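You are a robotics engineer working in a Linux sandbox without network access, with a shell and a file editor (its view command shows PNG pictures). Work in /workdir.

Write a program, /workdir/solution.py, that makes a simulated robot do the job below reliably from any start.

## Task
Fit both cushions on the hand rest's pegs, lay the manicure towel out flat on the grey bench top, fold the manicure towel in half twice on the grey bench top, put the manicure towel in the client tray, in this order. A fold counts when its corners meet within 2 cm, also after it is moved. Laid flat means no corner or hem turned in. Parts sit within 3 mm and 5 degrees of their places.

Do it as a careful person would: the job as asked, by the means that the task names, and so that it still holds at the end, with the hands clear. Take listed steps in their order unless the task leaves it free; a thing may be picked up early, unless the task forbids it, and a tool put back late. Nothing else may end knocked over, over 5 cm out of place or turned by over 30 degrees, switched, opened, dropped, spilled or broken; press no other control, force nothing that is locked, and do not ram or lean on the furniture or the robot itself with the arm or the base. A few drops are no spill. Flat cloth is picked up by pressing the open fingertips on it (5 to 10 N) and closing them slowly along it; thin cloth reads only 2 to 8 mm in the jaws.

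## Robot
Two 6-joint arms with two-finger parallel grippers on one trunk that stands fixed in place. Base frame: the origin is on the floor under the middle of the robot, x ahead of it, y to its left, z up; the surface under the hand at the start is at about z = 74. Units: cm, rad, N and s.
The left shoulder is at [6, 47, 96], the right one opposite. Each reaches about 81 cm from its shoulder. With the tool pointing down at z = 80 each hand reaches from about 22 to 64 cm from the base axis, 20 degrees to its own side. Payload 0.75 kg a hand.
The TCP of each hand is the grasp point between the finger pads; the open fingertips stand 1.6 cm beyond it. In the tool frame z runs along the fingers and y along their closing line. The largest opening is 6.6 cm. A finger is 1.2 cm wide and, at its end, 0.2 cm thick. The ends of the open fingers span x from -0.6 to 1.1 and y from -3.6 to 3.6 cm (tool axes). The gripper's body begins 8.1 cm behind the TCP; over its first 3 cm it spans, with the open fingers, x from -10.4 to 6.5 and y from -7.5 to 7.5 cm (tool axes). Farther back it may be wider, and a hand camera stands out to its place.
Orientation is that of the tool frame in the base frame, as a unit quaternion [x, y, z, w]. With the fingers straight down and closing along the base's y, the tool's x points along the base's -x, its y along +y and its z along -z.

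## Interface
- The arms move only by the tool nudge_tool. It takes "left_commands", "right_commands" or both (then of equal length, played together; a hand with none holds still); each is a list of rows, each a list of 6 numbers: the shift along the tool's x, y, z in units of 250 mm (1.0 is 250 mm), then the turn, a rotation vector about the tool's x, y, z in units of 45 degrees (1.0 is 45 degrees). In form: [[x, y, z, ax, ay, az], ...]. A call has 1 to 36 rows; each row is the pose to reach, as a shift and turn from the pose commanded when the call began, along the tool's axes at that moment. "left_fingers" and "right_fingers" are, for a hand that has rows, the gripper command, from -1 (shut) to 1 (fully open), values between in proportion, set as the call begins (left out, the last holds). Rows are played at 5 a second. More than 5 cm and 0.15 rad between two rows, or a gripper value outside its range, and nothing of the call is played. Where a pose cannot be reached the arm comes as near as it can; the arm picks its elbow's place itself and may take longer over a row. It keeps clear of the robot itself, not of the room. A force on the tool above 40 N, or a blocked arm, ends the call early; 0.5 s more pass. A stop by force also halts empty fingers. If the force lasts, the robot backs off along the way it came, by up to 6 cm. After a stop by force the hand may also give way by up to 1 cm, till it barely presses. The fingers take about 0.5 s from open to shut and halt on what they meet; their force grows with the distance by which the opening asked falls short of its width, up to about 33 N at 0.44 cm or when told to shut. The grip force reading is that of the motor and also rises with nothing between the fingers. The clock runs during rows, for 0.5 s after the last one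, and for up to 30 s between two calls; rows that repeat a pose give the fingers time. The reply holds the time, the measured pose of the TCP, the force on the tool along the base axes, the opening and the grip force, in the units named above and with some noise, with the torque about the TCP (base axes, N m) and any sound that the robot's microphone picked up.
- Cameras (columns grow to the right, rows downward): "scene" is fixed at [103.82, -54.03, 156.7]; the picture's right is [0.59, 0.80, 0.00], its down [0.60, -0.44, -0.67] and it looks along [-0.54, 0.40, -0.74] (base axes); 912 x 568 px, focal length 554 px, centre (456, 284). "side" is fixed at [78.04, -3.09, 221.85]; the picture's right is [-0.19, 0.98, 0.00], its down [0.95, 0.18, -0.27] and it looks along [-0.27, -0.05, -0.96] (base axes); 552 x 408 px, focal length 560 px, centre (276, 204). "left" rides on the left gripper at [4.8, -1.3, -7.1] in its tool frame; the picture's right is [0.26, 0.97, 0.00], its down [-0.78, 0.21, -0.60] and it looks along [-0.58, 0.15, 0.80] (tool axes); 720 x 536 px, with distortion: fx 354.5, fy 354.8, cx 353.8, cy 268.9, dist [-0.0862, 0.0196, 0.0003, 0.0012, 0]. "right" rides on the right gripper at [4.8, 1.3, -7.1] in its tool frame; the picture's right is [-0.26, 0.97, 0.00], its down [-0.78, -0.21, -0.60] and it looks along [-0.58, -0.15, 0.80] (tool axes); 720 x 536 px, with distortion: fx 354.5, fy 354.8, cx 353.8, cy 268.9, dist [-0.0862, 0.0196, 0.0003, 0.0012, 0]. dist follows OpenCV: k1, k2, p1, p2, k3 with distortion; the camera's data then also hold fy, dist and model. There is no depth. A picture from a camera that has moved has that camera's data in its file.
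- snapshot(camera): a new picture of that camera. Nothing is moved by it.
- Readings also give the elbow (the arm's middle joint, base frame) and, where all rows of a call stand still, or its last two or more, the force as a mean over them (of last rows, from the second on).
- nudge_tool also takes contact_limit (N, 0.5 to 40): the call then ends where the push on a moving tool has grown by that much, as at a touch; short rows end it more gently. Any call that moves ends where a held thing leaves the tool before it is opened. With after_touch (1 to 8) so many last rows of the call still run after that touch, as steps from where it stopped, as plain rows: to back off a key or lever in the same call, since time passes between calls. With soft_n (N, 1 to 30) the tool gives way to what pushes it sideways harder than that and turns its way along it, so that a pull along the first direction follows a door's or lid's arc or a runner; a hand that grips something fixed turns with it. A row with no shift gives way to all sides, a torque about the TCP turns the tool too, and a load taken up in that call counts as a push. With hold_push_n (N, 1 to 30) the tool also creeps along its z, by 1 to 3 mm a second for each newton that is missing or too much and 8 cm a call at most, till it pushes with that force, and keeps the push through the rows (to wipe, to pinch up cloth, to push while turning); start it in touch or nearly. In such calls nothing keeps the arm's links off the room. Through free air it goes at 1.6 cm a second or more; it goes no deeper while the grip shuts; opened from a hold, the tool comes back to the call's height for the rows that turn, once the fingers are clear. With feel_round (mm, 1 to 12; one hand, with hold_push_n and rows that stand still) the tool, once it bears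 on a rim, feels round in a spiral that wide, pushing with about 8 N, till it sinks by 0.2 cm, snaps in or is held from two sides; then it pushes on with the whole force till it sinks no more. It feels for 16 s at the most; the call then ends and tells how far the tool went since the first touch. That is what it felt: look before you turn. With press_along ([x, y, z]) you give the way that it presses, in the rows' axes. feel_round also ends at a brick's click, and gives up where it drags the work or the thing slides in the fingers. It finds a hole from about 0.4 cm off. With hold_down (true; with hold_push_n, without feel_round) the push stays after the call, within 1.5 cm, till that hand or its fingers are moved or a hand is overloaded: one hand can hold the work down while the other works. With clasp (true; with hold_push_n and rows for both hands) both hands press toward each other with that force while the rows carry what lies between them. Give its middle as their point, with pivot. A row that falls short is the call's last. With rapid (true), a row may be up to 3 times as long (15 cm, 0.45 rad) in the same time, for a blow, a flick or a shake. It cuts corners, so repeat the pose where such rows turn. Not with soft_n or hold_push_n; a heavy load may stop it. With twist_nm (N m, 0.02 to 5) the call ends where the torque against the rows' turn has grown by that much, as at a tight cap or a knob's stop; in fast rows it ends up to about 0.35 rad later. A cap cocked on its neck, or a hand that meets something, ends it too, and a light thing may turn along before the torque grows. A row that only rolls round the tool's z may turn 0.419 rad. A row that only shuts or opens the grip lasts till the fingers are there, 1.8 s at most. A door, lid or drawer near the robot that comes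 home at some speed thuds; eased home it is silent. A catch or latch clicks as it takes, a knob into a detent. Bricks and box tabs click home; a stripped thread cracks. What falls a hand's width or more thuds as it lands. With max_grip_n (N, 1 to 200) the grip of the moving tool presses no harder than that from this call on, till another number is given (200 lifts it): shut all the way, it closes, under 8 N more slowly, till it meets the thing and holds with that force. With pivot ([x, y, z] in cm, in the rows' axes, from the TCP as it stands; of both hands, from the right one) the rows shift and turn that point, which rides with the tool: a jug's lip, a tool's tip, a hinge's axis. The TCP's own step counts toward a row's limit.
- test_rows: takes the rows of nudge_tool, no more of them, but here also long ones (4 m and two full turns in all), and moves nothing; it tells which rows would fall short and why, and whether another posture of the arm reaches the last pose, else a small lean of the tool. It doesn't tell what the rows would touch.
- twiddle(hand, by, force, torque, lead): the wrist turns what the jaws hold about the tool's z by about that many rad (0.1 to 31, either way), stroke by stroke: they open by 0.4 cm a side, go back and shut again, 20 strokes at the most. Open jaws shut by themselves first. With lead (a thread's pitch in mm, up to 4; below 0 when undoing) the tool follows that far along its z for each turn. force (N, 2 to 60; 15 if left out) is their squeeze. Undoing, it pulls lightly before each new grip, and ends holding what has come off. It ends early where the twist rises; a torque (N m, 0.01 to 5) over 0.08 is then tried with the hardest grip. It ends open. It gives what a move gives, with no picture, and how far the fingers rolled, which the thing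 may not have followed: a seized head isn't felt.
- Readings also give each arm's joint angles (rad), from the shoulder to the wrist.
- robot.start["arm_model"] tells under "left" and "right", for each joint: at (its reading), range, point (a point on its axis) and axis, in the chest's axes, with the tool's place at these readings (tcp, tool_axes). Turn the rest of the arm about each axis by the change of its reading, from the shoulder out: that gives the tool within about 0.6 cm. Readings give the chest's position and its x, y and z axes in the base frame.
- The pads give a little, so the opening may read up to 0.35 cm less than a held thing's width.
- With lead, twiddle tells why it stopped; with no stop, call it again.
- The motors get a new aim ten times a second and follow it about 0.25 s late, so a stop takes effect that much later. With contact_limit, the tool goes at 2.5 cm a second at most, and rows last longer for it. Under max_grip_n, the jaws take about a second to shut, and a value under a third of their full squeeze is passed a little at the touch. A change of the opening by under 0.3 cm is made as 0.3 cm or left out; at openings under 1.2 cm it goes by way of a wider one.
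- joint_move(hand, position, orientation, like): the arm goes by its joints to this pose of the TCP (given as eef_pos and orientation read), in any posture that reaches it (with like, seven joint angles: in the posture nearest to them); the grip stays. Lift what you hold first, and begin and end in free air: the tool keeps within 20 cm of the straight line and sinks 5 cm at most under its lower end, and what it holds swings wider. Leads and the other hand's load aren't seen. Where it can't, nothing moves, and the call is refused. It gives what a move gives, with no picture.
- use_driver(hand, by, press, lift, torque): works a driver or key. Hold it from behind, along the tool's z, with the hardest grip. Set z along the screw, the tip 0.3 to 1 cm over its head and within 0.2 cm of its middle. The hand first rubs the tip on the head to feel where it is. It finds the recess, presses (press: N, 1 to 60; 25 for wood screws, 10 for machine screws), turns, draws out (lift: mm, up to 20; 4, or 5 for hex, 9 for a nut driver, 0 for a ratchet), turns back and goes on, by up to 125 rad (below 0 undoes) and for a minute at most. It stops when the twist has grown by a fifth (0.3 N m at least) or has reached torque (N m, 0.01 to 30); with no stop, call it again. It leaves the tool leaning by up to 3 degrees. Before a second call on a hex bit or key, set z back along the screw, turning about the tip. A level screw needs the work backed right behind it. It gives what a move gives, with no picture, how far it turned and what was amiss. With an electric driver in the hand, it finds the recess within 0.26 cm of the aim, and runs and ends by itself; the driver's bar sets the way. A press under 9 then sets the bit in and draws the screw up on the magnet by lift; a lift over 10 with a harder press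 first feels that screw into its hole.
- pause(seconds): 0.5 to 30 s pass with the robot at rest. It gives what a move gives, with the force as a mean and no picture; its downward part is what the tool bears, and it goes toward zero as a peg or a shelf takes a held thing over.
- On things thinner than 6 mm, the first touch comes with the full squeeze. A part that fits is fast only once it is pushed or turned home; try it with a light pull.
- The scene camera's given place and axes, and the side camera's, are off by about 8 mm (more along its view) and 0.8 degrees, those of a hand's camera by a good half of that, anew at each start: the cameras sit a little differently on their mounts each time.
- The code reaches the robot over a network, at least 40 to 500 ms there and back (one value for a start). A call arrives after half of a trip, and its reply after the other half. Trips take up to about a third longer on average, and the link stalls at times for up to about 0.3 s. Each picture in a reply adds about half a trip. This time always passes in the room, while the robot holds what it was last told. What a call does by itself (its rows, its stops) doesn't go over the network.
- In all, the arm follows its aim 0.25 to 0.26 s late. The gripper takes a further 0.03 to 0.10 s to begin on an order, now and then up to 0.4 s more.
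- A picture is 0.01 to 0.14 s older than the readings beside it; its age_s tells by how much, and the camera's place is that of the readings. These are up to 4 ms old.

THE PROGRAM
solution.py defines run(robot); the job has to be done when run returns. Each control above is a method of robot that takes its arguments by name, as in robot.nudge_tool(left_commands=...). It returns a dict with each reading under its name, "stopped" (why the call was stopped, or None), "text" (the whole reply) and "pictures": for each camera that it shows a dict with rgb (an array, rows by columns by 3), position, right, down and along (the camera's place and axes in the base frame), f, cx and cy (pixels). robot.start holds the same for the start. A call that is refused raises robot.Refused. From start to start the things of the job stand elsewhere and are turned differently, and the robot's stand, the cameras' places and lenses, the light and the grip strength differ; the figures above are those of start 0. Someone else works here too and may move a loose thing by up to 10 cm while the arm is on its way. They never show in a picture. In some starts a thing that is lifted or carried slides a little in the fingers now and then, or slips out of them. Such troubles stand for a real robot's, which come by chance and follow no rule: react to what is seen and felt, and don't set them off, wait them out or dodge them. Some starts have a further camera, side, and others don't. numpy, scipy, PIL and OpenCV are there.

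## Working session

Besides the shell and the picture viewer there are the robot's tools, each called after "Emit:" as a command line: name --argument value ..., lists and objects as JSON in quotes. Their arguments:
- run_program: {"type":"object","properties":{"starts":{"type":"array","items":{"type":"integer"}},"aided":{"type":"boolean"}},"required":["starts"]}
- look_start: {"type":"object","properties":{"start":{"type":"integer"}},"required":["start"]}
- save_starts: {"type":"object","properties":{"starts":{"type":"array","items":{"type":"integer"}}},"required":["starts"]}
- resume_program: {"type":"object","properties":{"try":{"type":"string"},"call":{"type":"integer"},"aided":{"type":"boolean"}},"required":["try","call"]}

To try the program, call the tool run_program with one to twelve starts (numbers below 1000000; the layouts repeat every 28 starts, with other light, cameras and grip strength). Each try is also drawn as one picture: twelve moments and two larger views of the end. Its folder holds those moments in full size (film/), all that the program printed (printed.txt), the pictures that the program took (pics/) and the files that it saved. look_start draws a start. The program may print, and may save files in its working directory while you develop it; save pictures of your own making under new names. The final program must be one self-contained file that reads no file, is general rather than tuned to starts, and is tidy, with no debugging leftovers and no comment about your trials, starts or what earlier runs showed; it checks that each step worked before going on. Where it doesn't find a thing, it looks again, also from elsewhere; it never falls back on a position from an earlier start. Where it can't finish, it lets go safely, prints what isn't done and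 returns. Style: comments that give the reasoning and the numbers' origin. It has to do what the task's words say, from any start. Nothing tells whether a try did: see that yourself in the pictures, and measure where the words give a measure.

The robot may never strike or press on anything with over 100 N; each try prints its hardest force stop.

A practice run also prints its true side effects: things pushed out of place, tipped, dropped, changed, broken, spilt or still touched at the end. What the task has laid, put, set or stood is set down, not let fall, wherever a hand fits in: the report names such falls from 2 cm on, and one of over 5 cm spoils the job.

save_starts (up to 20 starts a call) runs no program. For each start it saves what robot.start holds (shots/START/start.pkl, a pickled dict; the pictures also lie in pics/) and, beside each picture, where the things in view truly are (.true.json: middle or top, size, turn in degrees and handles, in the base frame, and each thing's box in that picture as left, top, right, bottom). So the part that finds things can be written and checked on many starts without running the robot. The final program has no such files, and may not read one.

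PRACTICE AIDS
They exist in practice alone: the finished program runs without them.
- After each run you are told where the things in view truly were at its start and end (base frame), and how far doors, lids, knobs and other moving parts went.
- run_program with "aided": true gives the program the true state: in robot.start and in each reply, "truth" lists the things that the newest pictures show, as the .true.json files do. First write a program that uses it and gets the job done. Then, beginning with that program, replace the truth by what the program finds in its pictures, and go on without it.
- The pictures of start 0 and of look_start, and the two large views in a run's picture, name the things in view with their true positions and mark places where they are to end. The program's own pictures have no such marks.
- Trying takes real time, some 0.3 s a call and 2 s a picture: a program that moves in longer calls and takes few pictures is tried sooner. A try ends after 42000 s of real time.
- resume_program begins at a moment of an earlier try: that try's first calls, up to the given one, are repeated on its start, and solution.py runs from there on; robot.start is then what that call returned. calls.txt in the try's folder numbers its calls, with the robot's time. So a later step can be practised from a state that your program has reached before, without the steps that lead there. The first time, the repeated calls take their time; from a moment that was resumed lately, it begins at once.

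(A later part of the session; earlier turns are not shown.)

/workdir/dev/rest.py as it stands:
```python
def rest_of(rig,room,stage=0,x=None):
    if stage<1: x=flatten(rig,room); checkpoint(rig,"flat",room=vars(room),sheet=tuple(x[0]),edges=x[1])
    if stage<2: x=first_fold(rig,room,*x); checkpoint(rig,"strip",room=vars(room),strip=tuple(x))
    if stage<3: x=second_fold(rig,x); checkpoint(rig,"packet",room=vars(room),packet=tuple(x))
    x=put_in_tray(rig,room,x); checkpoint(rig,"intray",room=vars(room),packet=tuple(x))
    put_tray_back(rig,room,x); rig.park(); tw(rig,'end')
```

View /workdir/v/a.png

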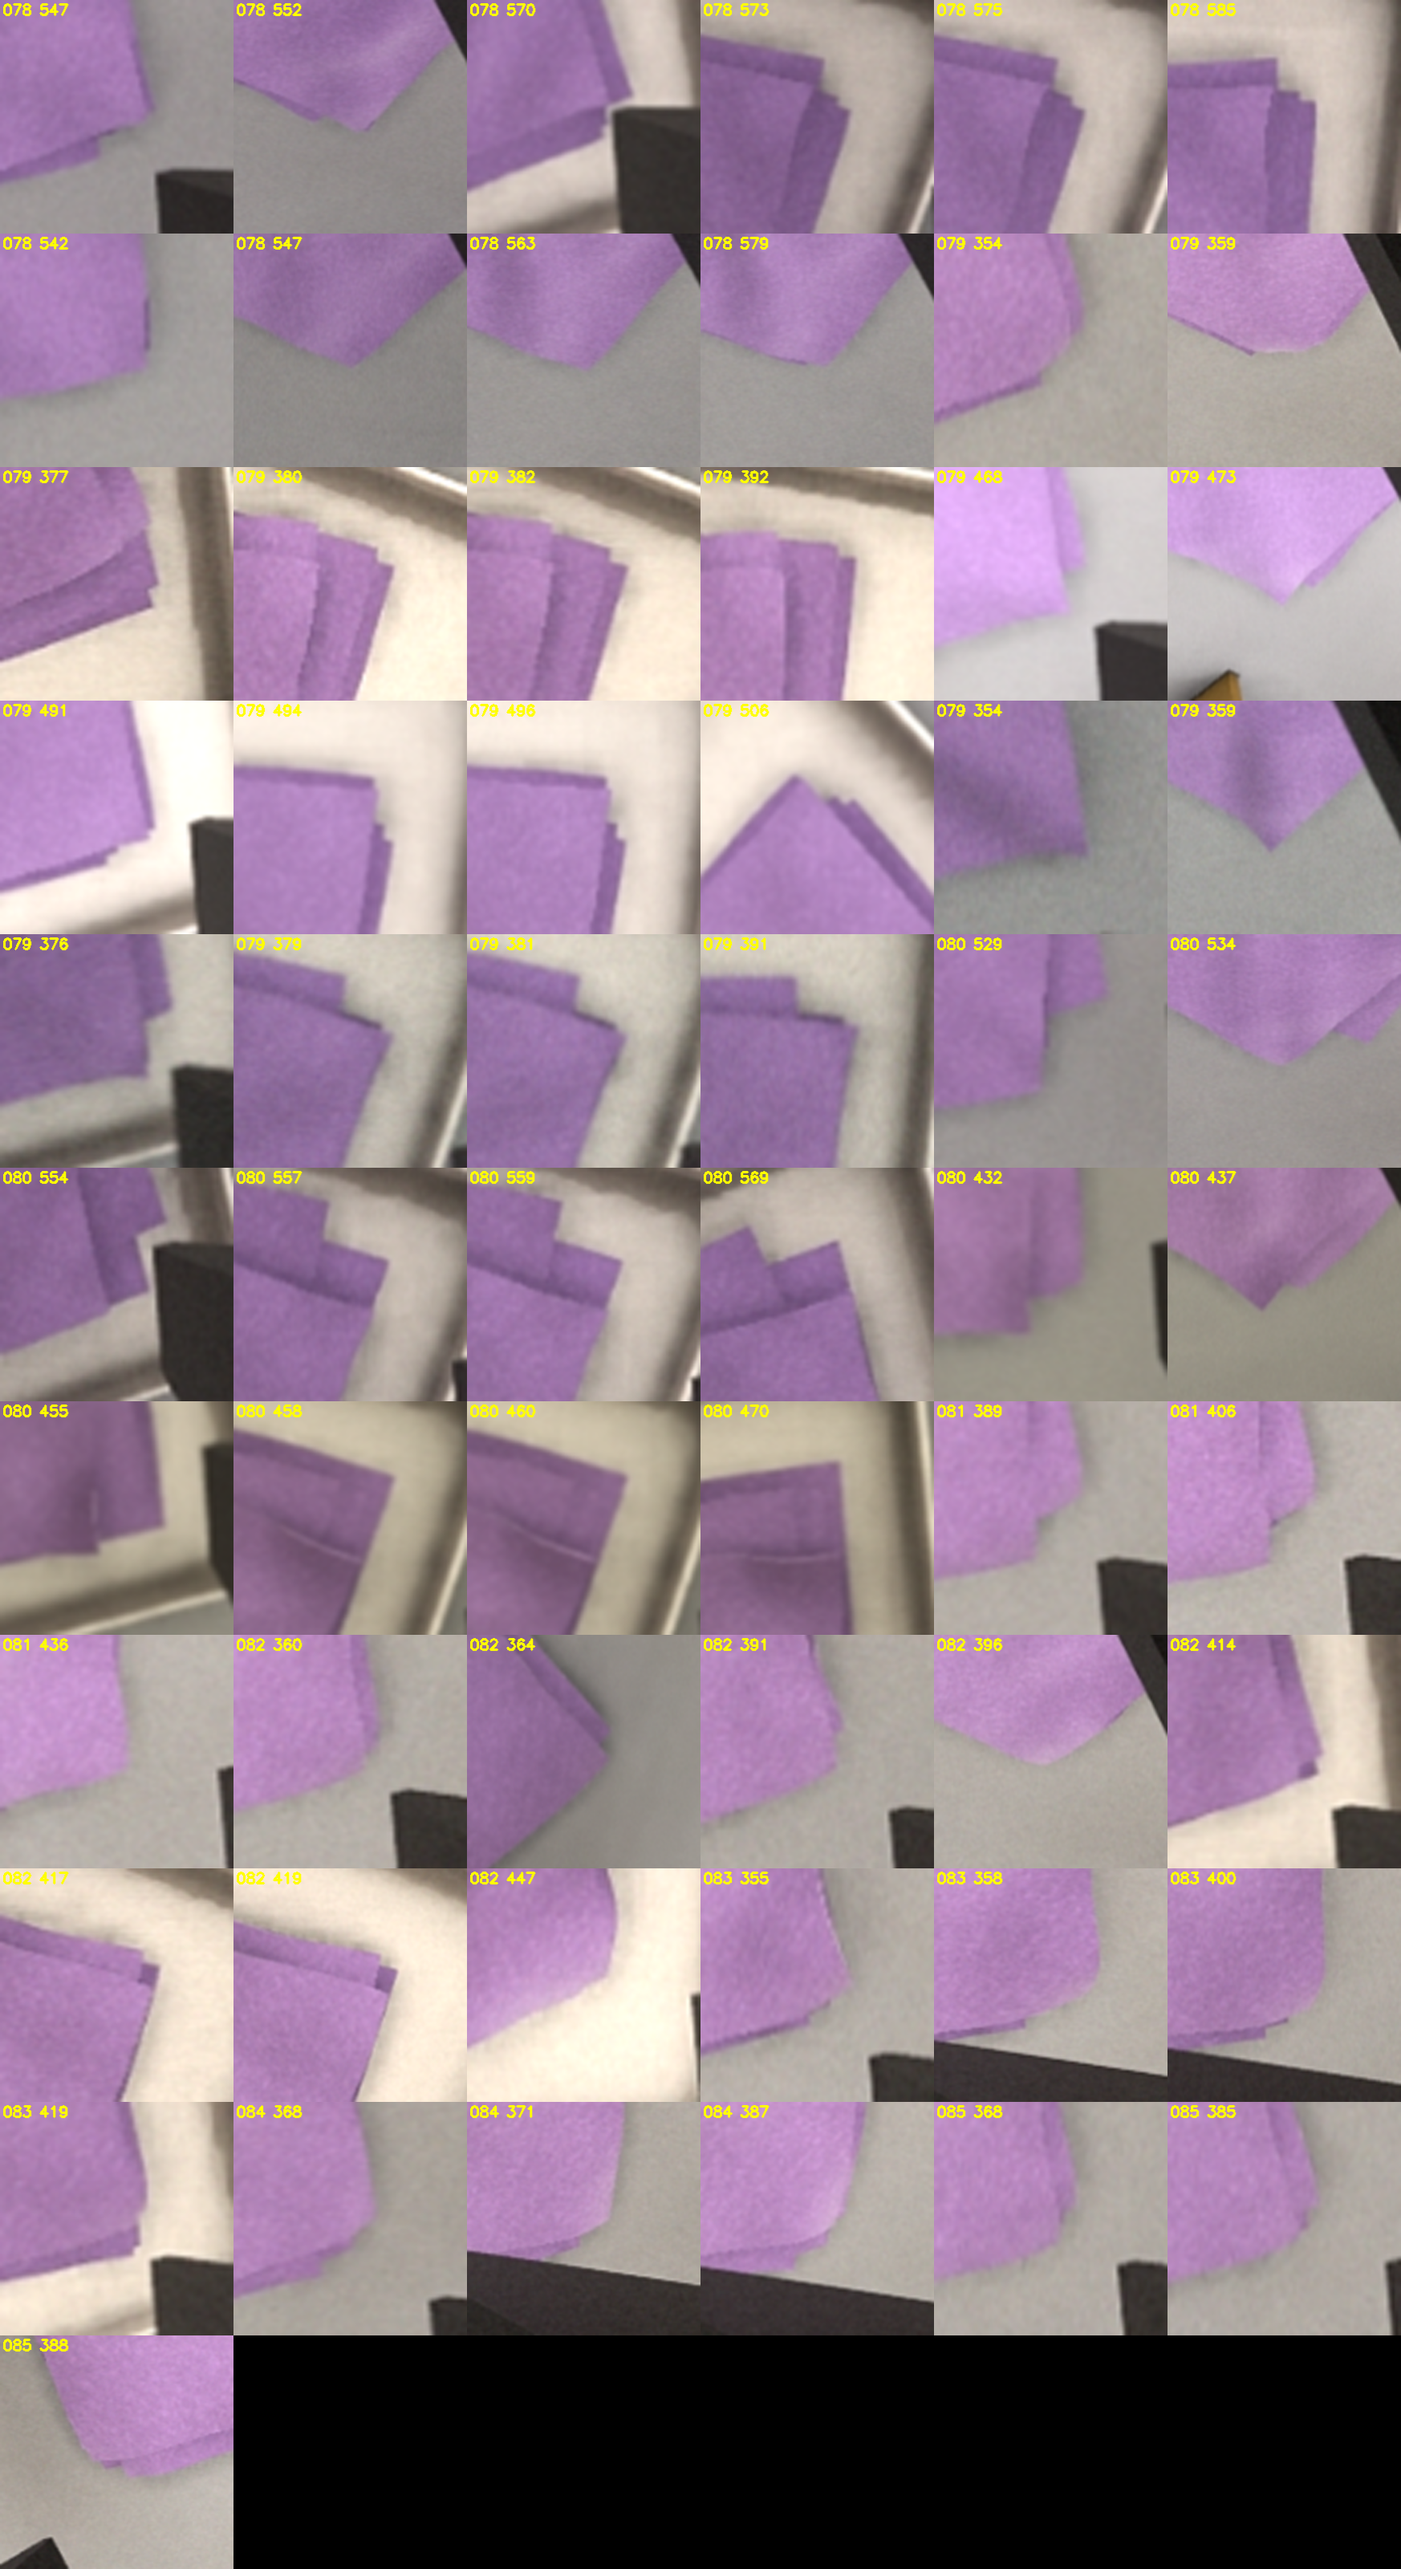

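```bash
cd /workdir; ls; wc -l src/*.py dev/f.py dev/h.py dev/k3.py dev/rest.py; cat b.sh r.sh l.sh
```

```text
__pycache__
b.sh
crop.sh
dev
l.sh
last.sh
m.sh
mont.py
old
p.sh
pics
r.sh
runs
shots
show_truth.py
solution.py
src
start0
v
z.sh
    32 src/10_head.py
   148 src/20_geometry.py
    86 src/30_arm.py
   185 src/40_vision.py
   253 src/50_rig.py
   157 src/60_survey.py
   258 src/70_cushions.py
   205 src/75_room.py
   226 src/80_cloth.py
   172 src/82_sight.py
   355 src/85_spread.py
   160 src/87_fold.py
    61 src/88_tray.py
    53 src/90_run.py
    40 dev/f.py
    66 dev/h.py
    42 dev/k3.py
     6 dev/rest.py
  2505 total
#!/bin/bash
cd /workdir; cat src/[1-9]*.py "$@" > solution.py; python3 -m py_compile solution.py
#!/bin/bash
# r.sh RUN CHECKPOINT devfile : build a resume program
cd /workdir; echo "BLOB='$(base64 -w0 runs/$1/cp_$2.pkl)'" > dev/_blob.py; ./b.sh dev/h.py dev/_blob.py "${@:3}"
python3 -c "
import pickle; print('call',pickle.load(open('runs/$1/cp_$2.pkl','rb'))['n'])"
#!/bin/bash
# l.sh RUN [from] : condensed towel log
sed -n "/${2:-checkpoint cush}/,/^Traceback/p" runs/$1/log.txt | grep -v "^  press \|^  shut\|^tray\|route\|spotted\|wall\|slid\|stretch\|eased\|lay start\|^  patch\|checkpoint rough\|^dipped\|  corner\|hover\|  laid\|  down\|skimmed\|flaps side" | sed 's/np.float64//g; s/array//g; s/ w[0-9]* jaws/ j/' | cut -c1-${3:-165}
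```

```bash
cd /workdir; cat src/87_fold.py src/88_tray.py src/90_run.py
```

```text
# ---------------------------------------------------------------- folding
#
# Both hands pinch the line of a fold at its ends and lift it, so that the halves hang side by
# side with their hems level; then the doubled cloth is laid down like a single sheet.

STRIP_HALF = np.array([6.9, TOWEL_LONG / 2])    # a fold's bend takes up about 4 mm
PACKET_HALF = np.array([6.8, 9.8])
# Laying a fold down, and what is done with it later, moves its upper half against the lower
# one by about 1 cm; the pinches lie off the middle by half of that.
FIRST_BIAS, SECOND_BIAS = 0.0, 0.1
RAIL = grid([-3, 3], [-7.5, 7.5], [-8.1])  # the widest part of a gripper, which carries its fingers
TWO_LAYERS = (0.1, 1.5)   # the jaws on a pinch of both layers; one reads less, a jam more


def fold_stations(rig, pinches, yaw, width):
    """A function for both hands' poses round a middle, the pinched line lying across `yaw`.

    Each tool may tip about that line, which does not change its pinch: by `tilt`, or as
    near to that as the arm reaches with the gripper's body clear of the bench.
    """
    def station(xy, height, yaw=yaw, tilt=0, to_line=about_z(-yaw)):
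        poses = {}
        for hand, pose in pinches.items():
            arm = rig.arms[hand]
            point = at_height(xy + side(hand) * width / 2 * direction(yaw + np.pi / 2), height)
            options = [tip_pose(point, about_z(yaw) @ about_y(-angle) @ to_line @ pose.R)
                       for angle in np.radians(sorted(range(-66, 67, 3), key=lambda a: abs(a - tilt)))]
            options = [p for p in options if p.apply(RAIL)[:, 2].min() > BENCH_Z + 1]
            poses[hand] = next((p for p in options if arm.ease(p) > 0.3), max(options, key=arm.ease))
        return poses
    return station


def lift_fold(rig, pinches, yaw, height, pull):
    """Lift the pinched line and pull it taut; the function for its stations."""
    middle = (rig.tips("left") + rig.tips("right"))[:2] / 2
    width = norm(pinches["left"].apply(TIP) - pinches["right"].apply(TIP))
    loose = fold_stations(rig, pinches, yaw, width)
    carry(rig, [loose(middle, 4), loose(middle, height - 1)], 1.5)
    carry(rig, [fold_stations(rig, pinches, yaw, width + pull)(middle, height)], 0.5)
    rig.hold(HANDS, 3)
    tw(rig, "  hanging")  # DEBUG
    check_hold(rig, HANDS)
    return fold_stations(rig, pinches, yaw, span(rig))


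def strip_pinches(place, lean):
    """The poses that pinch a strip across its middle: left at the fold, right at the hems.

    The hands stand back to back, 10 degrees apart so that their cameras clear each other.
    """
    spots = {hand: at_height(placed(place, np.array([-side(hand) * (STRIP_HALF[0] - 1.35), SECOND_BIAS])), 0)
             for hand in HANDS}
    return {"left": tip_pose(spots["left"], tool_axes(place[2] + np.pi, -lean - np.radians(10))),
            "right": tip_pose(spots["right"], tool_axes(place[2], lean))}


def best_strip_pinches(rig, place):
    """The poses for pinching a strip that are the easiest and most upright, and their score."""
    options = ((lean, strip_pinches(place, lean)) for lean in np.radians([-5, 0, -10, 5, 10, 15, 20]))
    return max(((min(0.5, *(rig.arms[hand].ease(poses[hand]) for hand in HANDS)) - 0.8 * max(lean, 0), poses)
                for lean, poses in options), key=lambda option: option[0])


def place_for_strip(rig, room):
    """Where the strip is best pinched.  That leaves little choice: a gripper has to fit in
    between it and the robot, and both hands have to reach its middle nearly upright.
    """
    middles = grid(np.arange(max(room.edge + 0.8, 29), max(room.edge + 2, 36), 0.4) + STRIP_HALF[0],
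                   np.arange(room.sheet[1], -2, 0.6))
    middles = middles[(middles + STRIP_HALF + [1.3, 0.8] < room.rest).any(1)]
    middle = max(middles, key=lambda xy: best_strip_pinches(rig, np.r_[xy, 0])[0] - 0.01 * xy[1])
    log("  strip at", middle - [STRIP_HALF[0], 0], "ease %.2f" % best_strip_pinches(rig, np.r_[middle, 0])[0], "lean %.0f" % np.degrees(np.arcsin(best_strip_pinches(rig, np.r_[middle, 0])[1]["right"].R[0, 2])))  # DEBUG
    return np.r_[middle, 0]


def first_fold(rig, room, sheet, edges):
    """Fold the flat towel along its length; the strip, its fold toward the robot."""
    place = place_for_strip(rig, room)
    for _ in range(3):
        pinches = pinch_sheet(rig, {hand: refit_patch(sheet, edges[hand]) for hand in HANDS}, FIRST_BIAS)
        if holds(rig, HANDS):
            break
        unpinch(rig, HANDS, EDGE_OPENING)
        sheet, edges, curls = survey_sheet(rig, sheet.place)
        if curls != []:
            raise Failed("a missed pinch has rumpled the towel")
    else:
        raise Failed("the fingers do not get hold of the flat towel")
    station = lift_fold(rig, pinches, sheet.place[2], 18, pull=1.2)
    end = np.array([place[0] - STRIP_HALF[0] + 1.2, room.sheet[1]])
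    lay(rig, lambda distance, height: station(end + [distance, 0], height, 0), 12.2, ramp=10)
    if place[1] > end[1] + 0.3:     # there it has to be drawn, as the rest is in the way of the lay
        carry(rig, [station(np.array([end[0], place[1]]), 0.8, 0)], 1.2)
    release(rig, HANDS)
    return survey_strip(rig, place)


def survey_strip(rig, place):
    strip = survey_patch(rig, place, STRIP_HALF, 25, 0.3)[0]
    tw(rig, "strip")  # DEBUG
    # Hems that miss each other by 2 cm make the strip 1 cm wider.
    if abs(strip.half[0] - STRIP_HALF[0]) > 0.5 or abs(strip.half[1] - STRIP_HALF[1]) > 0.7 or strip.flaw > 1.5:
        raise Failed("the first fold's corners do not meet")
    return strip


def pinch_strip(rig, strip, opening):
    """Pinch both layers of the strip across its middle."""
    ease, pinches = best_strip_pinches(rig, strip.place)
    log("  ease %.2f" % ease, [rig.arms[h].ease(pinches[h]) for h in HANDS])  # DEBUG
    # The left hand goes first: where both lean toward the robot, it stands under the right one.
    rig.travel({"left": pinches["left"].shifted(4 * UP), "right": pinches["right"].shifted([0, -16, 10])},
               grips={hand: opening for hand in HANDS}, max_grip_n=33)
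    press(rig, "left", pinches["left"])
    rig.move("right", pinches["right"].shifted([0.7, 0, 4]))
    press(rig, "right", pinches["right"])
    # Closed half way, the fingers push up both layers in a hump.  Closing on along the bench
    # would squeeze the lower one out again, so the right hand first rises by a few mm.
    rig.hold(HANDS, 4, {hand: 2.0 for hand in HANDS}, max_grip_n=12)
    hover(rig, "right", 0.45)
    shut(rig, HANDS)


def second_fold(rig, strip):
    """Fold the strip across its length; the packet, its last fold to the right."""
    for opening in (5.3, 6.0, 4.8, 6.6):
        pinch_strip(rig, strip, opening)
        tw(rig, "  pinched")  # DEBUG
        left, right = (rig.arms[hand].opening for hand in HANDS)
        if left > CLOTH_IN_JAWS and TWO_LAYERS[0] < right < TWO_LAYERS[1]:
            break
        unpinch(rig, HANDS, opening)
        part_hands(rig)
        strip = survey_strip(rig, strip.place)
    else:
        raise Failed("the fingers do not get hold of both layers")
    upright = strip_pinches(strip.place, np.radians(-3))
    station = lift_fold(rig, upright, strip.place[2] + np.pi / 2, 24, pull=0.5)
    end = strip.place[:2] - [0, 10.5]
    lay(rig, lambda distance, height: station(end + [0, distance], height, np.pi / 2, tilt=38),
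        18.6, ramp=11, over=1.2, end=1.0)
    release(rig, HANDS)
    part_hands(rig)
    rig.park(["left"])
    return survey_packet(rig, np.r_[end + [0, PACKET_HALF[1] - 1], 0], 0.5)


def survey_packet(rig, place, height):
    """The twice folded towel, if its layers lie on each other."""
    outward = bearing(rig, "right", place)
    heading = outward + wrap(place[2] - outward, np.pi)
    view = look_down(rig, {"right": (place[:2] - 2 * direction(heading), heading)}, 42)["right"]
    packet = fit_patch(towel_edge(view, height), place, PACKET_HALF)
    tw(rig, "packet")  # DEBUG
    if np.abs(packet.half - PACKET_HALF).max() > 0.7 or packet.flaw > 2.0:
        raise Failed("the folded towel's corners do not meet")
    return packet


# ---------------------------------------------------------------- into the tray

APEX_DEPTH = 2.4    # the pinch lies this far inside the corner where both folds meet


def pinch_apex(rig, packet):
    """Pinch the one corner that holds all four layers together; the packet as last seen."""
    for opening in (6.4, 5.8, 6.6):
        yaw = packet.place[2] + np.pi / 4
        view = look_down(rig, {"right": (corner_of(packet, -1, -1, 5), yaw)}, 24)["right"]
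        packet = refit_patch(packet, towel_edge(view, 0.5), scales=(4, 2, 0.7, 0.25))
        if pinch(rig, "right", corner_of(packet, -1, -1, APEX_DEPTH), packet.place[2] + np.pi / 4,
                 opening, stiffness=5):
            return packet
        unpinch(rig, ["right"], opening)
    raise Failed("the fingers do not get hold of the folded towel")


def draw_in(rig, packet, tray):
    """Draw the packet over the rim by its apex, low, so that its layers never hang apart.

    It swings in behind the hand like a trailer, about a point 15 cm back on its diagonal,
    and the hand turns along with it.  Returns where it should then lie.
    """
    start, axes = rig.tips("right")[:2], rig.pose("right").R
    diagonal = packet.place[2] + angle_of(packet.half)
    to_middle = norm(packet.half) - APEX_DEPTH
    trailing = angle_of(start - tray[:2])
    for _ in range(4):  # the end depends on how the packet arrives, and that on the end
        end = tray[:2] - to_middle * direction(trailing)
        length, axle, poses = norm(end - start), start + 15 * direction(diagonal), []
        for gone in np.linspace(0, length, int(length / 2)):
            xy = start + gone * unit(end - start)
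            trailing = angle_of(axle - xy)
            axle = xy + 15 * direction(trailing)
            height = min(1.5 + 0.35 * gone, 5, 1.2 + 0.75 * (length - gone))
            poses.append(tip_pose(at_height(xy, height), about_z(trailing - diagonal) @ axes))
    log("  draw", end, "yaw", np.degrees(wrap(trailing - angle_of(packet.half) + np.pi / 2 - tray[2], np.pi)), min(rig.arms["right"].ease(p) for p in poses))  # DEBUG
    rig.move("right", *poses, speed=2)
    check_hold(rig, ["right"])
    return np.r_[tray[:2], trailing - angle_of(packet.half)]


def put_in_tray(rig, room, packet):
    """Bring the packet into the tray and see that it lies inside, still folded."""
    move_tray(rig, room, lambda: room.tray_aside, 3.0)
    packet = pinch_apex(rig, packet)
    tw(rig, "apex")  # DEBUG
    place = draw_in(rig, packet, room.tray)
    release(rig, ["right"])
    tw(rig, "drawn")  # DEBUG
    packet = survey_packet(rig, place, TRAY_FLOOR + 0.5)
    room.tray, expected = None, room.tray   # the towel may have drawn it along
    locate_tray(rig, room, expected)
    corners = np.array([corner_of(packet, x, y) for x, y in grid([-1, 1], [-1, 1])])
    log("  inside", box_distance(unplaced(room.tray, corners), TRAY_HALF))  # DEBUG
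    if box_distance(unplaced(room.tray, corners), TRAY_HALF).max() > 0.3:
        raise Failed("the towel lies on the tray's rim")
    return packet


# ---------------------------------------------------------------- the job

def do_towel(rig, room):
    """Spread, fold and stow the towel; after any mishap it is taken up anew as a heap."""
    for _ in range(6):
        try:
            take_long_edge(rig, room)
            sheet, edges = flatten(rig, room)
            checkpoint(rig, "flat", room=vars(room), sheet=tuple(sheet), edges=edges)  # DEBUG
            strip = first_fold(rig, room, sheet, edges)
            checkpoint(rig, "strip", room=vars(room), strip=tuple(strip))  # DEBUG
            packet = second_fold(rig, strip)
            checkpoint(rig, "packet", room=vars(room), packet=tuple(packet))  # DEBUG
            return put_in_tray(rig, room, packet)
        except Failed as trouble:
            print("Starting over with the towel:", trouble)
            start_over(rig, room, trouble)  # DEBUG
            let_go(rig, room)
    raise Failed("the towel is not folded and in the tray")


def put_tray_back(rig, room, packet):
    """Slide the tray to where it stood, gripping it clear of the towel in it."""
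    if room.tray_home is None:
        return
    cloth = np.zeros((0, 2))
    if packet is not None:
        outline = placed(packet.place, rectangle(packet.half, 12)[0].reshape(-1, 2))
        corners = [corner_of(packet, x, y) for x, y in grid([-1, 1], [-1, 1])]
        cloth = unplaced(room.tray, np.r_[outline, corners])
    move_tray(rig, room, lambda: room.tray_home, 1.5, cloth)


def run(robot):
    rig, room, packet = Rig(robot), None, None
    step = "the cushions are not fitted and the towel is not folded"
    try:
        calibrate(rig)
        fit_cushions(rig)
        rig.park()
        step = "the towel is not folded and in the tray"
        room = Room(rig)
        checkpoint(rig, "cush", room=vars(room))  # DEBUG
        packet = do_towel(rig, room)
    except Failed as trouble:
        print(f"Not done: {step} ({trouble}).")
    try:
        if room is not None:
            put_tray_back(rig, room, packet)
        rig.park()
        tw(rig, "end")  # DEBUG
    except Failed as trouble:
        print(f"Not done: the tray is not back in its place ({trouble}).")
```

```bash
cd /workdir; cat src/10_head.py src/20_geometry.py src/30_arm.py src/40_vision.py
```

```text
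"""Fit two cushions on a hand rest, spread a towel, fold it twice and put it in the tray.

Units are cm, rad and N unless a name says degrees; all places are in the base frame.
"""
from collections import namedtuple
from itertools import chain

import cv2
import numpy as np
from scipy.ndimage import distance_transform_edt, gaussian_filter1d, map_coordinates
from scipy.spatial.transform import Rotation

HANDS = ("left", "right")
BENCH_Z = 74.0          # given height of the work surface
MAX_OPENING = 6.6       # given
TIP = np.array([0.35, 0.0, 1.6])    # the middle between the fingertips, in the tool frame

# Sizes of the things, measured in close pictures of them.
REST_HALF = (9.0, 3.2)  # half length and half width over the legs
PLATE_TOP = 5.0         # the plate's height over the bench
PEG_HEIGHT = 1.2
SEAT_OFFSET = 4.5       # from the rest's middle to the middle of each pair of pegs
CUSHION = (8.6, 5.2, 3.6)
TOWEL_LONG, TOWEL_SHORT = 39.8, 27.6
TRAY_HALF = (14.0, 11.0)
TRAY_RIM, TRAY_FLOOR = 2.2, 0.4


class Failed(Exception):
    """A step did not work; the text says what was seen."""


# ---------------------------------------------------------------- geometry

UP = np.array([0.0, 0.0, 1.0])


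class Pose(namedtuple("Pose", "p R")):
    """A place and a rotation matrix."""

    def __matmul__(self, other):
        return Pose(self.p + self.R @ other.p, self.R @ other.R)

    def inverse(self):
        return Pose(-self.R.T @ self.p, self.R.T)

    def apply(self, points):
        return np.asarray(points, float) @ self.R.T + self.p

    def shifted(self, by):
        return Pose(self.p + by, self.R)

    def towards(self, other, share):
        turn = rotvec(self.R.T @ other.R)
        return Pose(self.p + share * (other.p - self.p), self.R @ rotation(share * turn))


def rotation(vector):
    return cv2.Rodrigues(np.asarray(vector, float))[0]


def rotvec(matrix):
    return Rotation.from_matrix(matrix).as_rotvec()


def about_y(angle):
    c, s = np.cos(angle), np.sin(angle)
    return np.array([[c, 0, s], [0, 1, 0], [-s, 0, c]])


def about_z(angle):
    c, s = np.cos(angle), np.sin(angle)
    return np.array([[c, -s, 0], [s, c, 0], [0, 0, 1]])


def small_pose(six):
    """The pose given by a shift and a rotation vector."""
    return Pose(np.asarray(six[:3], float), rotation(six[3:]))


def flat_pose(place, z=BENCH_Z):
    """The pose of a thing that stands at (x, y, yaw)."""
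    return Pose(np.array([place[0], place[1], z]), about_z(place[2]))


def tool_axes(heading, lean=0.0):
    """Fingers down, then leaning by `lean` toward `heading`, the way the hand camera looks.

    The closing line stays level, so both fingertips meet a level surface together.
    """
    return about_z(heading) @ about_y(np.pi - lean)


def tip_pose(point, axes):
    """The TCP pose that puts the middle between the fingertips at a point."""
    return Pose(np.asarray(point, float) - axes @ TIP, axes)


def at_height(xy, height):
    return np.array([xy[0], xy[1], BENCH_Z + height])


def norm(vector):
    return np.linalg.norm(vector, axis=-1)


def unit(vector):
    return vector / np.maximum(norm(vector), 1e-9)[..., None]


def direction(angle):
    return np.array([np.cos(angle), np.sin(angle)])


def angle_of(vector):
    return np.arctan2(vector[1], vector[0])


def wrap(angle, period=2 * np.pi):
    return (angle + period / 2) % period - period / 2


def grid(*axes):
    return np.stack(np.meshgrid(*axes, indexing="ij"), -1).reshape(-1, len(axes)).astype(float)


def box_distance(points, half):
    """Signed distance of points from a box round the origin."""
    beyond = np.abs(points) - half
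    return norm(np.maximum(beyond, 0)) + np.minimum(beyond.max(-1), 0)


def hull_distance(corners, points):
    """Signed distance of 2-D points from the convex hull of some corners."""
    hull = corners[cv2.convexHull(corners.astype(np.float32), returnPoints=False)[:, 0]]
    edges = np.roll(hull, -1, 0) - hull
    normals = unit(np.c_[edges[:, 1], -edges[:, 0]])
    return (points @ normals.T - (hull * normals).sum(1)).max(1)


def robust_fit(groups, values, priors, scales, rounds=6):
    """Gauss-Newton fit with Cauchy weights; changes the blocks named in `priors`.

    groups: (names, function) pairs, the function giving residuals for `values`.
    priors: name -> (mean, spread).  scales: the residual sizes still trusted, coarse to fine.
    """
    span, size = {}, 0
    for name in priors:
        span[name] = slice(size, size + len(values[name]))
        size += len(values[name])
    mean = np.concatenate([np.broadcast_to(priors[n][0], len(values[n])) for n in priors])
    spread = np.concatenate([np.broadcast_to(priors[n][1], len(values[n])) for n in priors])
    for scale in scales:
        for _ in range(rounds):
            now = np.concatenate([values[n] for n in priors])
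            normal, slope = np.diag(spread ** -2.0), (now - mean) / spread ** 2
            for names, function in groups:
                misfit = function(values, scale)
                columns, jacobian = [], []
                for name in (n for n in names if n in span):
                    for k in range(len(values[name])):
                        nudged = values[name].copy()
                        nudged[k] += 1e-5
                        change = (function({**values, name: nudged}, scale) - misfit) / 1e-5
                        jacobian.append(np.where(np.abs(change) < 1e4, change, 0))
                        columns.append(span[name].start + k)
                if not columns or not len(misfit):
                    continue
                # Points of one outline share their errors: it counts as 20 points at most.
                weight = min(1, 20 / len(misfit)) / (scale ** 2 + misfit ** 2)
                jacobian = np.array(jacobian)
                normal[np.ix_(columns, columns)] += (jacobian * weight) @ jacobian.T
                slope[columns] += (jacobian * weight) @ misfit
            step = -np.linalg.solve(normal, slope)
            for name in priors:
                values[name] = values[name] + step[span[name]]
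            if step @ normal @ step < 0.01:
                break


# ---------------------------------------------------------------- the arms

# How far each joint (waist to wrist roll) stays behind its command, a little under the dead
# band that the joint readings show, so that making up for it does not overshoot.
FRICTION = np.array([0.0025, 0.016, 0.004, 0.002, 0.003, 0.002])
ROW_SHIFT, ROW_TURN = 3.2, 0.10     # the limits of 5 cm and 0.15 rad, less room for FRICTION
MAX_ROWS = 36
# The robot keeps these outermost points of a gripper's body in front of its own stand, whose
# face is at x = 18.3 up to z = 86 (found with test_rows).
BODY = np.array([[-11.9, 0, -8.1], [6.5, 0, -8.1], [0, 7.5, -8.1], [0, -7.5, -8.1]])
STAND_X, STAND_Z = 18.3, 86.0


class Arm:
    """Closed-form kinematics of one arm, and the state of its command."""

    def __init__(self, name, start):
        self.name = name
        model = start["arm_model"][name]
        points = np.array(model["point"])
        self.shoulder = points[1] + start["chest position"]
        upper = points[3] - points[1]
        self.upper, self.fore = norm(upper), norm(points[5] - points[3])
        self.hand = norm(model["tcp"] - points[5])
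        self.bend = np.arctan2(norm(upper[:2]), upper[2]) - model["at"][1]
        self.limits = np.delete(np.array(model["range"]), 2, axis=0)
        self.update(start)
        self.mount = self.read.inverse() @ camera_pose(start["pictures"][name])
        self.aim = self.joints(self.read)   # the joint readings last asked for
        self.lag = np.zeros(6)              # what the command adds to them against friction
        self.errors = np.zeros(8)           # of its readings, as last fitted (see joint_errors)
        self.pressing = False               # True while something keeps the tool from its aim

    def update(self, reply):
        self.read = Pose(np.array(reply[self.name + "_eef_pos"]),
                         Rotation.from_quat(reply[self.name + "_orientation"]).as_matrix())
        self.opening = reply[self.name + "_opening"]
        self.force = np.array(reply[self.name + "_wrist_force"])

    def links(self, q):
        """Elbow, wrist and tool pose at joint angles q."""
        plane = about_z(q[0])
        elbow = self.shoulder + self.upper * plane @ about_y(q[1] + self.bend)[:, 2]
        forearm = plane @ about_y(q[1] + q[2])
        wrist = elbow + self.fore * forearm[:, 2]
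        axes = forearm @ about_z(q[3]) @ about_y(q[4]) @ about_z(q[5])
        return elbow, wrist, Pose(wrist + self.hand * axes[:, 2], axes)

    def pose_at(self, q):
        return self.links(q)[2]

    def joints(self, pose):
        """Joint angles for a pose, elbow up; the arm is stretched toward one out of reach."""
        to_wrist = pose.p - self.hand * pose.R[:, 2] - self.shoulder
        span = min(norm(to_wrist), self.upper + self.fore - 1e-6)
        slope = np.arctan2(norm(to_wrist[:2]), to_wrist[2])
        spread = (self.upper ** 2 - self.fore ** 2) / span
        upper = slope - np.arccos(np.clip((span + spread) / (2 * self.upper), -1, 1))
        fore = slope + np.arccos(np.clip((span - spread) / (2 * self.fore), -1, 1))
        waist, shoulder = angle_of(to_wrist), upper - self.bend
        wrist = (about_z(waist) @ about_y(fore)).T @ pose.R
        return np.array([waist, shoulder, fore - shoulder, angle_of(wrist[:2, 2]),
                         np.arccos(np.clip(wrist[2, 2], -1, 1)),
                         np.arctan2(wrist[2, 1], -wrist[2, 0])])

    def joint_errors(self, q, errors):
        """True minus read joint angles: six offsets, and sag of shoulder and elbow."""
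        reach = np.sin(q[1] + self.bend) * self.upper + np.sin(q[1] + q[2]) * self.fore
        return errors[:6] + np.array([0, errors[6], errors[7], 0, 0, 0]) * (reach - 50) / 50

    def true_pose(self, read, errors):
        q = self.joints(read)
        return self.pose_at(q + self.joint_errors(q, errors))

    def ease(self, pose):
        """How comfortably the arm holds a pose: below 0 it cannot, from 1 on with room to spare."""
        q = self.joints(pose)
        stretch = self.upper + self.fore - norm(pose.p - self.hand * pose.R[:, 2] - self.shoulder)
        room = np.minimum(q - self.limits[:, 0], self.limits[:, 1] - q).min()
        body = self.pose_at(q - self.joint_errors(q, self.errors)).apply(BODY)
        in_front = (body[:, 0] - STAND_X + np.maximum(body[:, 2] - STAND_Z, 0)).min()
        # Near a straight wrist (q[4] = 0) the forearm would have to spin, so that is kept off.
        return min((stretch - 1.0) / 3.0, (room - 0.15) / 0.2, (q[4] - 0.2) / 0.3,
                   (1.9 - abs(q[3])) / 0.6, in_front / 1.5)


# ---------------------------------------------------------------- pictures

# A colour's excess over grey as a weighted sum of red, green and blue.  It is linear, so
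# its half-way point across a blurred edge is the edge itself.
TINTS = {"cushion": (-0.6, 1.0, -0.4), "brass": (0.5, 0.5, -1.0), "towel": (0.4, -1.0, 0.6)}
DARK = 58       # fingers and deep shadows stay under this brightness; the bench is over 100
WORK_AREA = grid(np.arange(36, 70), np.arange(-60, 40), [BENCH_Z])  # mostly bare bench


def camera_pose(picture):
    axes = np.array([picture["right"], picture["down"], picture["along"]]).T
    return Pose(np.array(picture["position"], float), Rotation.from_matrix(axes).as_matrix())


class View:
    """One picture with its lens, its pose and its colours balanced on the grey bench."""

    def __init__(self, camera, picture, grey=None):
        self.camera = camera
        self.given = self.pose = camera_pose(picture)
        self.focal = np.array([picture["f"], picture.get("fy", picture["f"])])
        self.centre = np.array([picture["cx"], picture["cy"]])
        self.dist = np.array(picture.get("dist", np.zeros(5)), float)
        rgb = np.asarray(picture["rgb"], np.float32)
        self.size = np.array(rgb.shape[1::-1])
        self.grey = self.bench_colour(rgb) if grey is None else grey
        self.rgb = rgb / self.grey
        smooth = cv2.GaussianBlur(self.rgb, (0, 0), 1.0)
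        self.brightness = smooth.mean(-1)
        # Log ratios to green do not change with shade; the 6 calms the noise in the dark.
        logs = np.log(smooth + 6)
        self.red, self.blue = logs[..., 0] - logs[..., 1], logs[..., 2] - logs[..., 1]
        self.fingers = np.zeros(self.brightness.shape, np.uint8)

    def mark_fingers(self, tool, opening):
        """Note where the camera's own fingers show, with a margin."""
        for sign in (-1, 1):
            finger = np.r_[grid([-0.3, 1.0], [-0.1, 0.3], [1.7]), grid([-2.5, 2.3], [0.2, 3.0], [-4.5])]
            pixels = self.pixels(tool.apply((finger + [0, opening / 2, 0]) * [1, sign, 1]))[0]
            cv2.fillConvexPoly(self.fingers, cv2.convexHull(pixels.astype(np.int32)), 1)

    def bench_colour(self, rgb):
        pixels, seen = self.pixels(WORK_AREA)
        u, v = pixels[seen].round().astype(int).T
        colours = cv2.GaussianBlur(rgb, (0, 0), 1.5)[v, u]
        colours = colours[colours.mean(1) > DARK]
        if len(colours) < 100:
            return np.ones(3, np.float32)
        return np.median(colours / colours.mean(1, keepdims=True), 0)

    def distort(self, ideal):
        k1, k2, p1, p2, k3 = self.dist
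        x, y = ideal[..., 0], ideal[..., 1]
        r2 = np.minimum(x * x + y * y, 4)
        gain = 1 + r2 * (k1 + r2 * (k2 + r2 * k3))
        return np.stack([x * gain + 2 * p1 * x * y + p2 * (r2 + 2 * x * x),
                         y * gain + p1 * (r2 + 2 * y * y) + 2 * p2 * x * y], -1)

    def ideal(self, pixels):
        """Pixels as x/z and y/z of their rays, free of distortion."""
        seen = (np.asarray(pixels, float) - self.centre) / self.focal
        ideal = seen.copy()
        for _ in range(8):
            ideal += seen - self.distort(ideal)
        return ideal

    def pixels(self, points):
        """Where points show, and whether that is inside the picture."""
        local = self.pose.inverse().apply(points)
        pixels = self.distort(local[..., :2] / np.maximum(local[..., 2:], 1e-3))
        pixels = pixels * self.focal + self.centre
        return pixels, (local[..., 2] > 0) & ((pixels >= 1) & (pixels < self.size - 2)).all(-1)

    def rays(self, pixels):
        ideal = self.ideal(pixels)
        return np.concatenate([ideal, np.ones_like(ideal[..., :1])], -1) @ self.pose.R.T

    def on_plane(self, pixels, height):
        """x and y of what pixels show, if it lies at a height over the bench."""
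        rays = self.rays(pixels)
        drop = (BENCH_Z + height - self.pose.p[2]) / np.minimum(rays[..., 2:], -1e-3)
        return (self.pose.p + rays * drop)[..., :2]

    def mask(self, kind):
        """Pixels of one material; the bounds lie about half way from grey to its colour.

        As (red, blue) the towel is near (0.2, 0.33), a cushion (-0.29, -0.18), brass
        (0.25, -0.72) and the wooden floor (0.16, -0.26).
        """
        if kind == "towel":
            found = (self.red + self.blue > 0.22) & (self.blue > 0.1)
            found &= (self.fingers == 0) | (self.brightness > DARK)     # the fingers mirror it
        elif kind == "cushion":
            found = (self.red < -0.08) & (self.blue < -0.03) & (self.red + self.blue < -0.16)
            found &= self.red < 0.6 * self.blue
        else:
            found = self.blue + 0.6 * self.red < -0.27
        return cv2.morphologyEx(found.astype(np.uint8), cv2.MORPH_OPEN, np.ones((3, 3), np.uint8))

    def contours(self, kind):
        found = cv2.findContours(self.mask(kind), cv2.RETR_EXTERNAL, cv2.CHAIN_APPROX_NONE)[0]
        return [c[:, 0].astype(float) for c in found if len(c) >= 30]

    def outline(self, kind, contour):
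        """A contour moved onto the colour edge, and which of its points are true edges.

        Points next to a finger, a deep shadow or the picture's border are not.
        """
        tint = cv2.GaussianBlur(self.rgb @ np.float32(TINTS[kind]), (0, 0), 0.7)
        points, outward = snap_to_edge(contour, tint)
        true = sample(self.brightness, points + 5 * outward) > DARK
        return points, true & ((contour > 4) & (contour < self.size - 5)).all(1)

    def edge_points(self, kind, contours, hiding=None):
        """Up to about 200 true edge points of some contours, in ideal coordinates.

        Points next to a material that may be hiding this one are left out.
        """
        outlines = [self.outline(kind, contour) for contour in contours]
        points = np.concatenate([np.zeros((0, 2))] + [p[true] for p, true in outlines])
        if hiding:
            points = points[sample(cv2.dilate(self.mask(hiding), np.ones((17, 17))), points) == 0]
        return self.ideal(points[::1 + len(points) // 200])


def sample(image, pixels):
    return map_coordinates(image, [pixels[..., 1], pixels[..., 0]], order=1, mode="nearest")


def snap_to_edge(contour, image):
    """Contour points moved to where the image falls off outward, and that outward direction."""
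    points = gaussian_filter1d(contour, 1.5, axis=0, mode="wrap")
    along = unit(np.roll(points, -2, 0) - np.roll(points, 2, 0))
    outward = np.c_[-along[:, 1], along[:, 0]]
    steps = np.arange(-5, 5.1, 0.5)
    middles = (steps[1:] + steps[:-1]) / 2
    profile = sample(image, points[:, None] + steps[:, None] * outward[:, None])
    fall = np.maximum(-np.diff(profile), 0) * np.exp(-(middles / 4) ** 2)
    fall = np.maximum(fall - 0.4 * fall.max(1, keepdims=True), 0)
    offset = (fall * middles).sum(1) / (fall.sum(1) + 1e-9)
    return points + offset[:, None] * outward, outward


def fingertip_shape():
    """The last 3.6 cm of both open fingers in the tool frame, as fitted to their outline."""
    return [np.r_[grid([-0.14, 0.86], side * (MAX_OPENING / 2 + np.array([0, 0.18])), [1.6]),
                  grid([-1.37, 1.58], side * (MAX_OPENING / 2 + np.array([0.33, 1.72])), [-2.0])]
            for side in (-1, 1)]


def rest_shape():
    """Plate and legs as boxes; the legs stand 3 mm lower than the plate, on 1 mm of felt."""
    length, width = REST_HALF
    legs = [grid([end * (length - 0.55), end * length], [-width, width], [0.1, PLATE_TOP - 0.3])
            for end in (-1, 1)]
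    return [grid([-length, length], [-2.66, 2.66], [PLATE_TOP - 0.45, PLATE_TOP])] + legs


def cushion_shape():
    """A box with rounded corners and a domed top, as fitted to its outline."""
    half, height, corner, top, foot = np.array([4.27, 2.56]), 3.86, 0.92, 1.44, 0.26
    quarter = np.linspace(0, np.pi / 2, 5)
    rings = [(top * (1 - np.cos(a)), height - top * (1 - np.sin(a))) for a in quarter]
    rings += [(0, foot), (foot, 0)]
    points = [np.r_[sign * (half - corner + (corner - inset) * direction(a)), z]
              for inset, z in rings for a in quarter for sign in grid([-1, 1], [-1, 1])]
    return [np.array(points)]


FINGERTIP_SHAPE, REST_SHAPE, CUSHION_SHAPE = fingertip_shape(), rest_shape(), cushion_shape()


def outline_misfit(shape, in_camera, points, scale):
    """Distances, in hand-camera pixels, of edge points from the outline of convex parts."""
    distances = []
    for part in shape:
        local = in_camera.apply(part)
        distances.append(hull_distance(local[:, :2] / np.maximum(local[:, 2:], 0.5), points))
    distances = 355 * np.array(distances)
    if scale > 2:
        return distances.min(0)
    # Close to the fit any part's edge will do: a leg's face can mirror the bench and vanish.
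    return distances[np.abs(distances).argmin(0), np.arange(len(points))]
```

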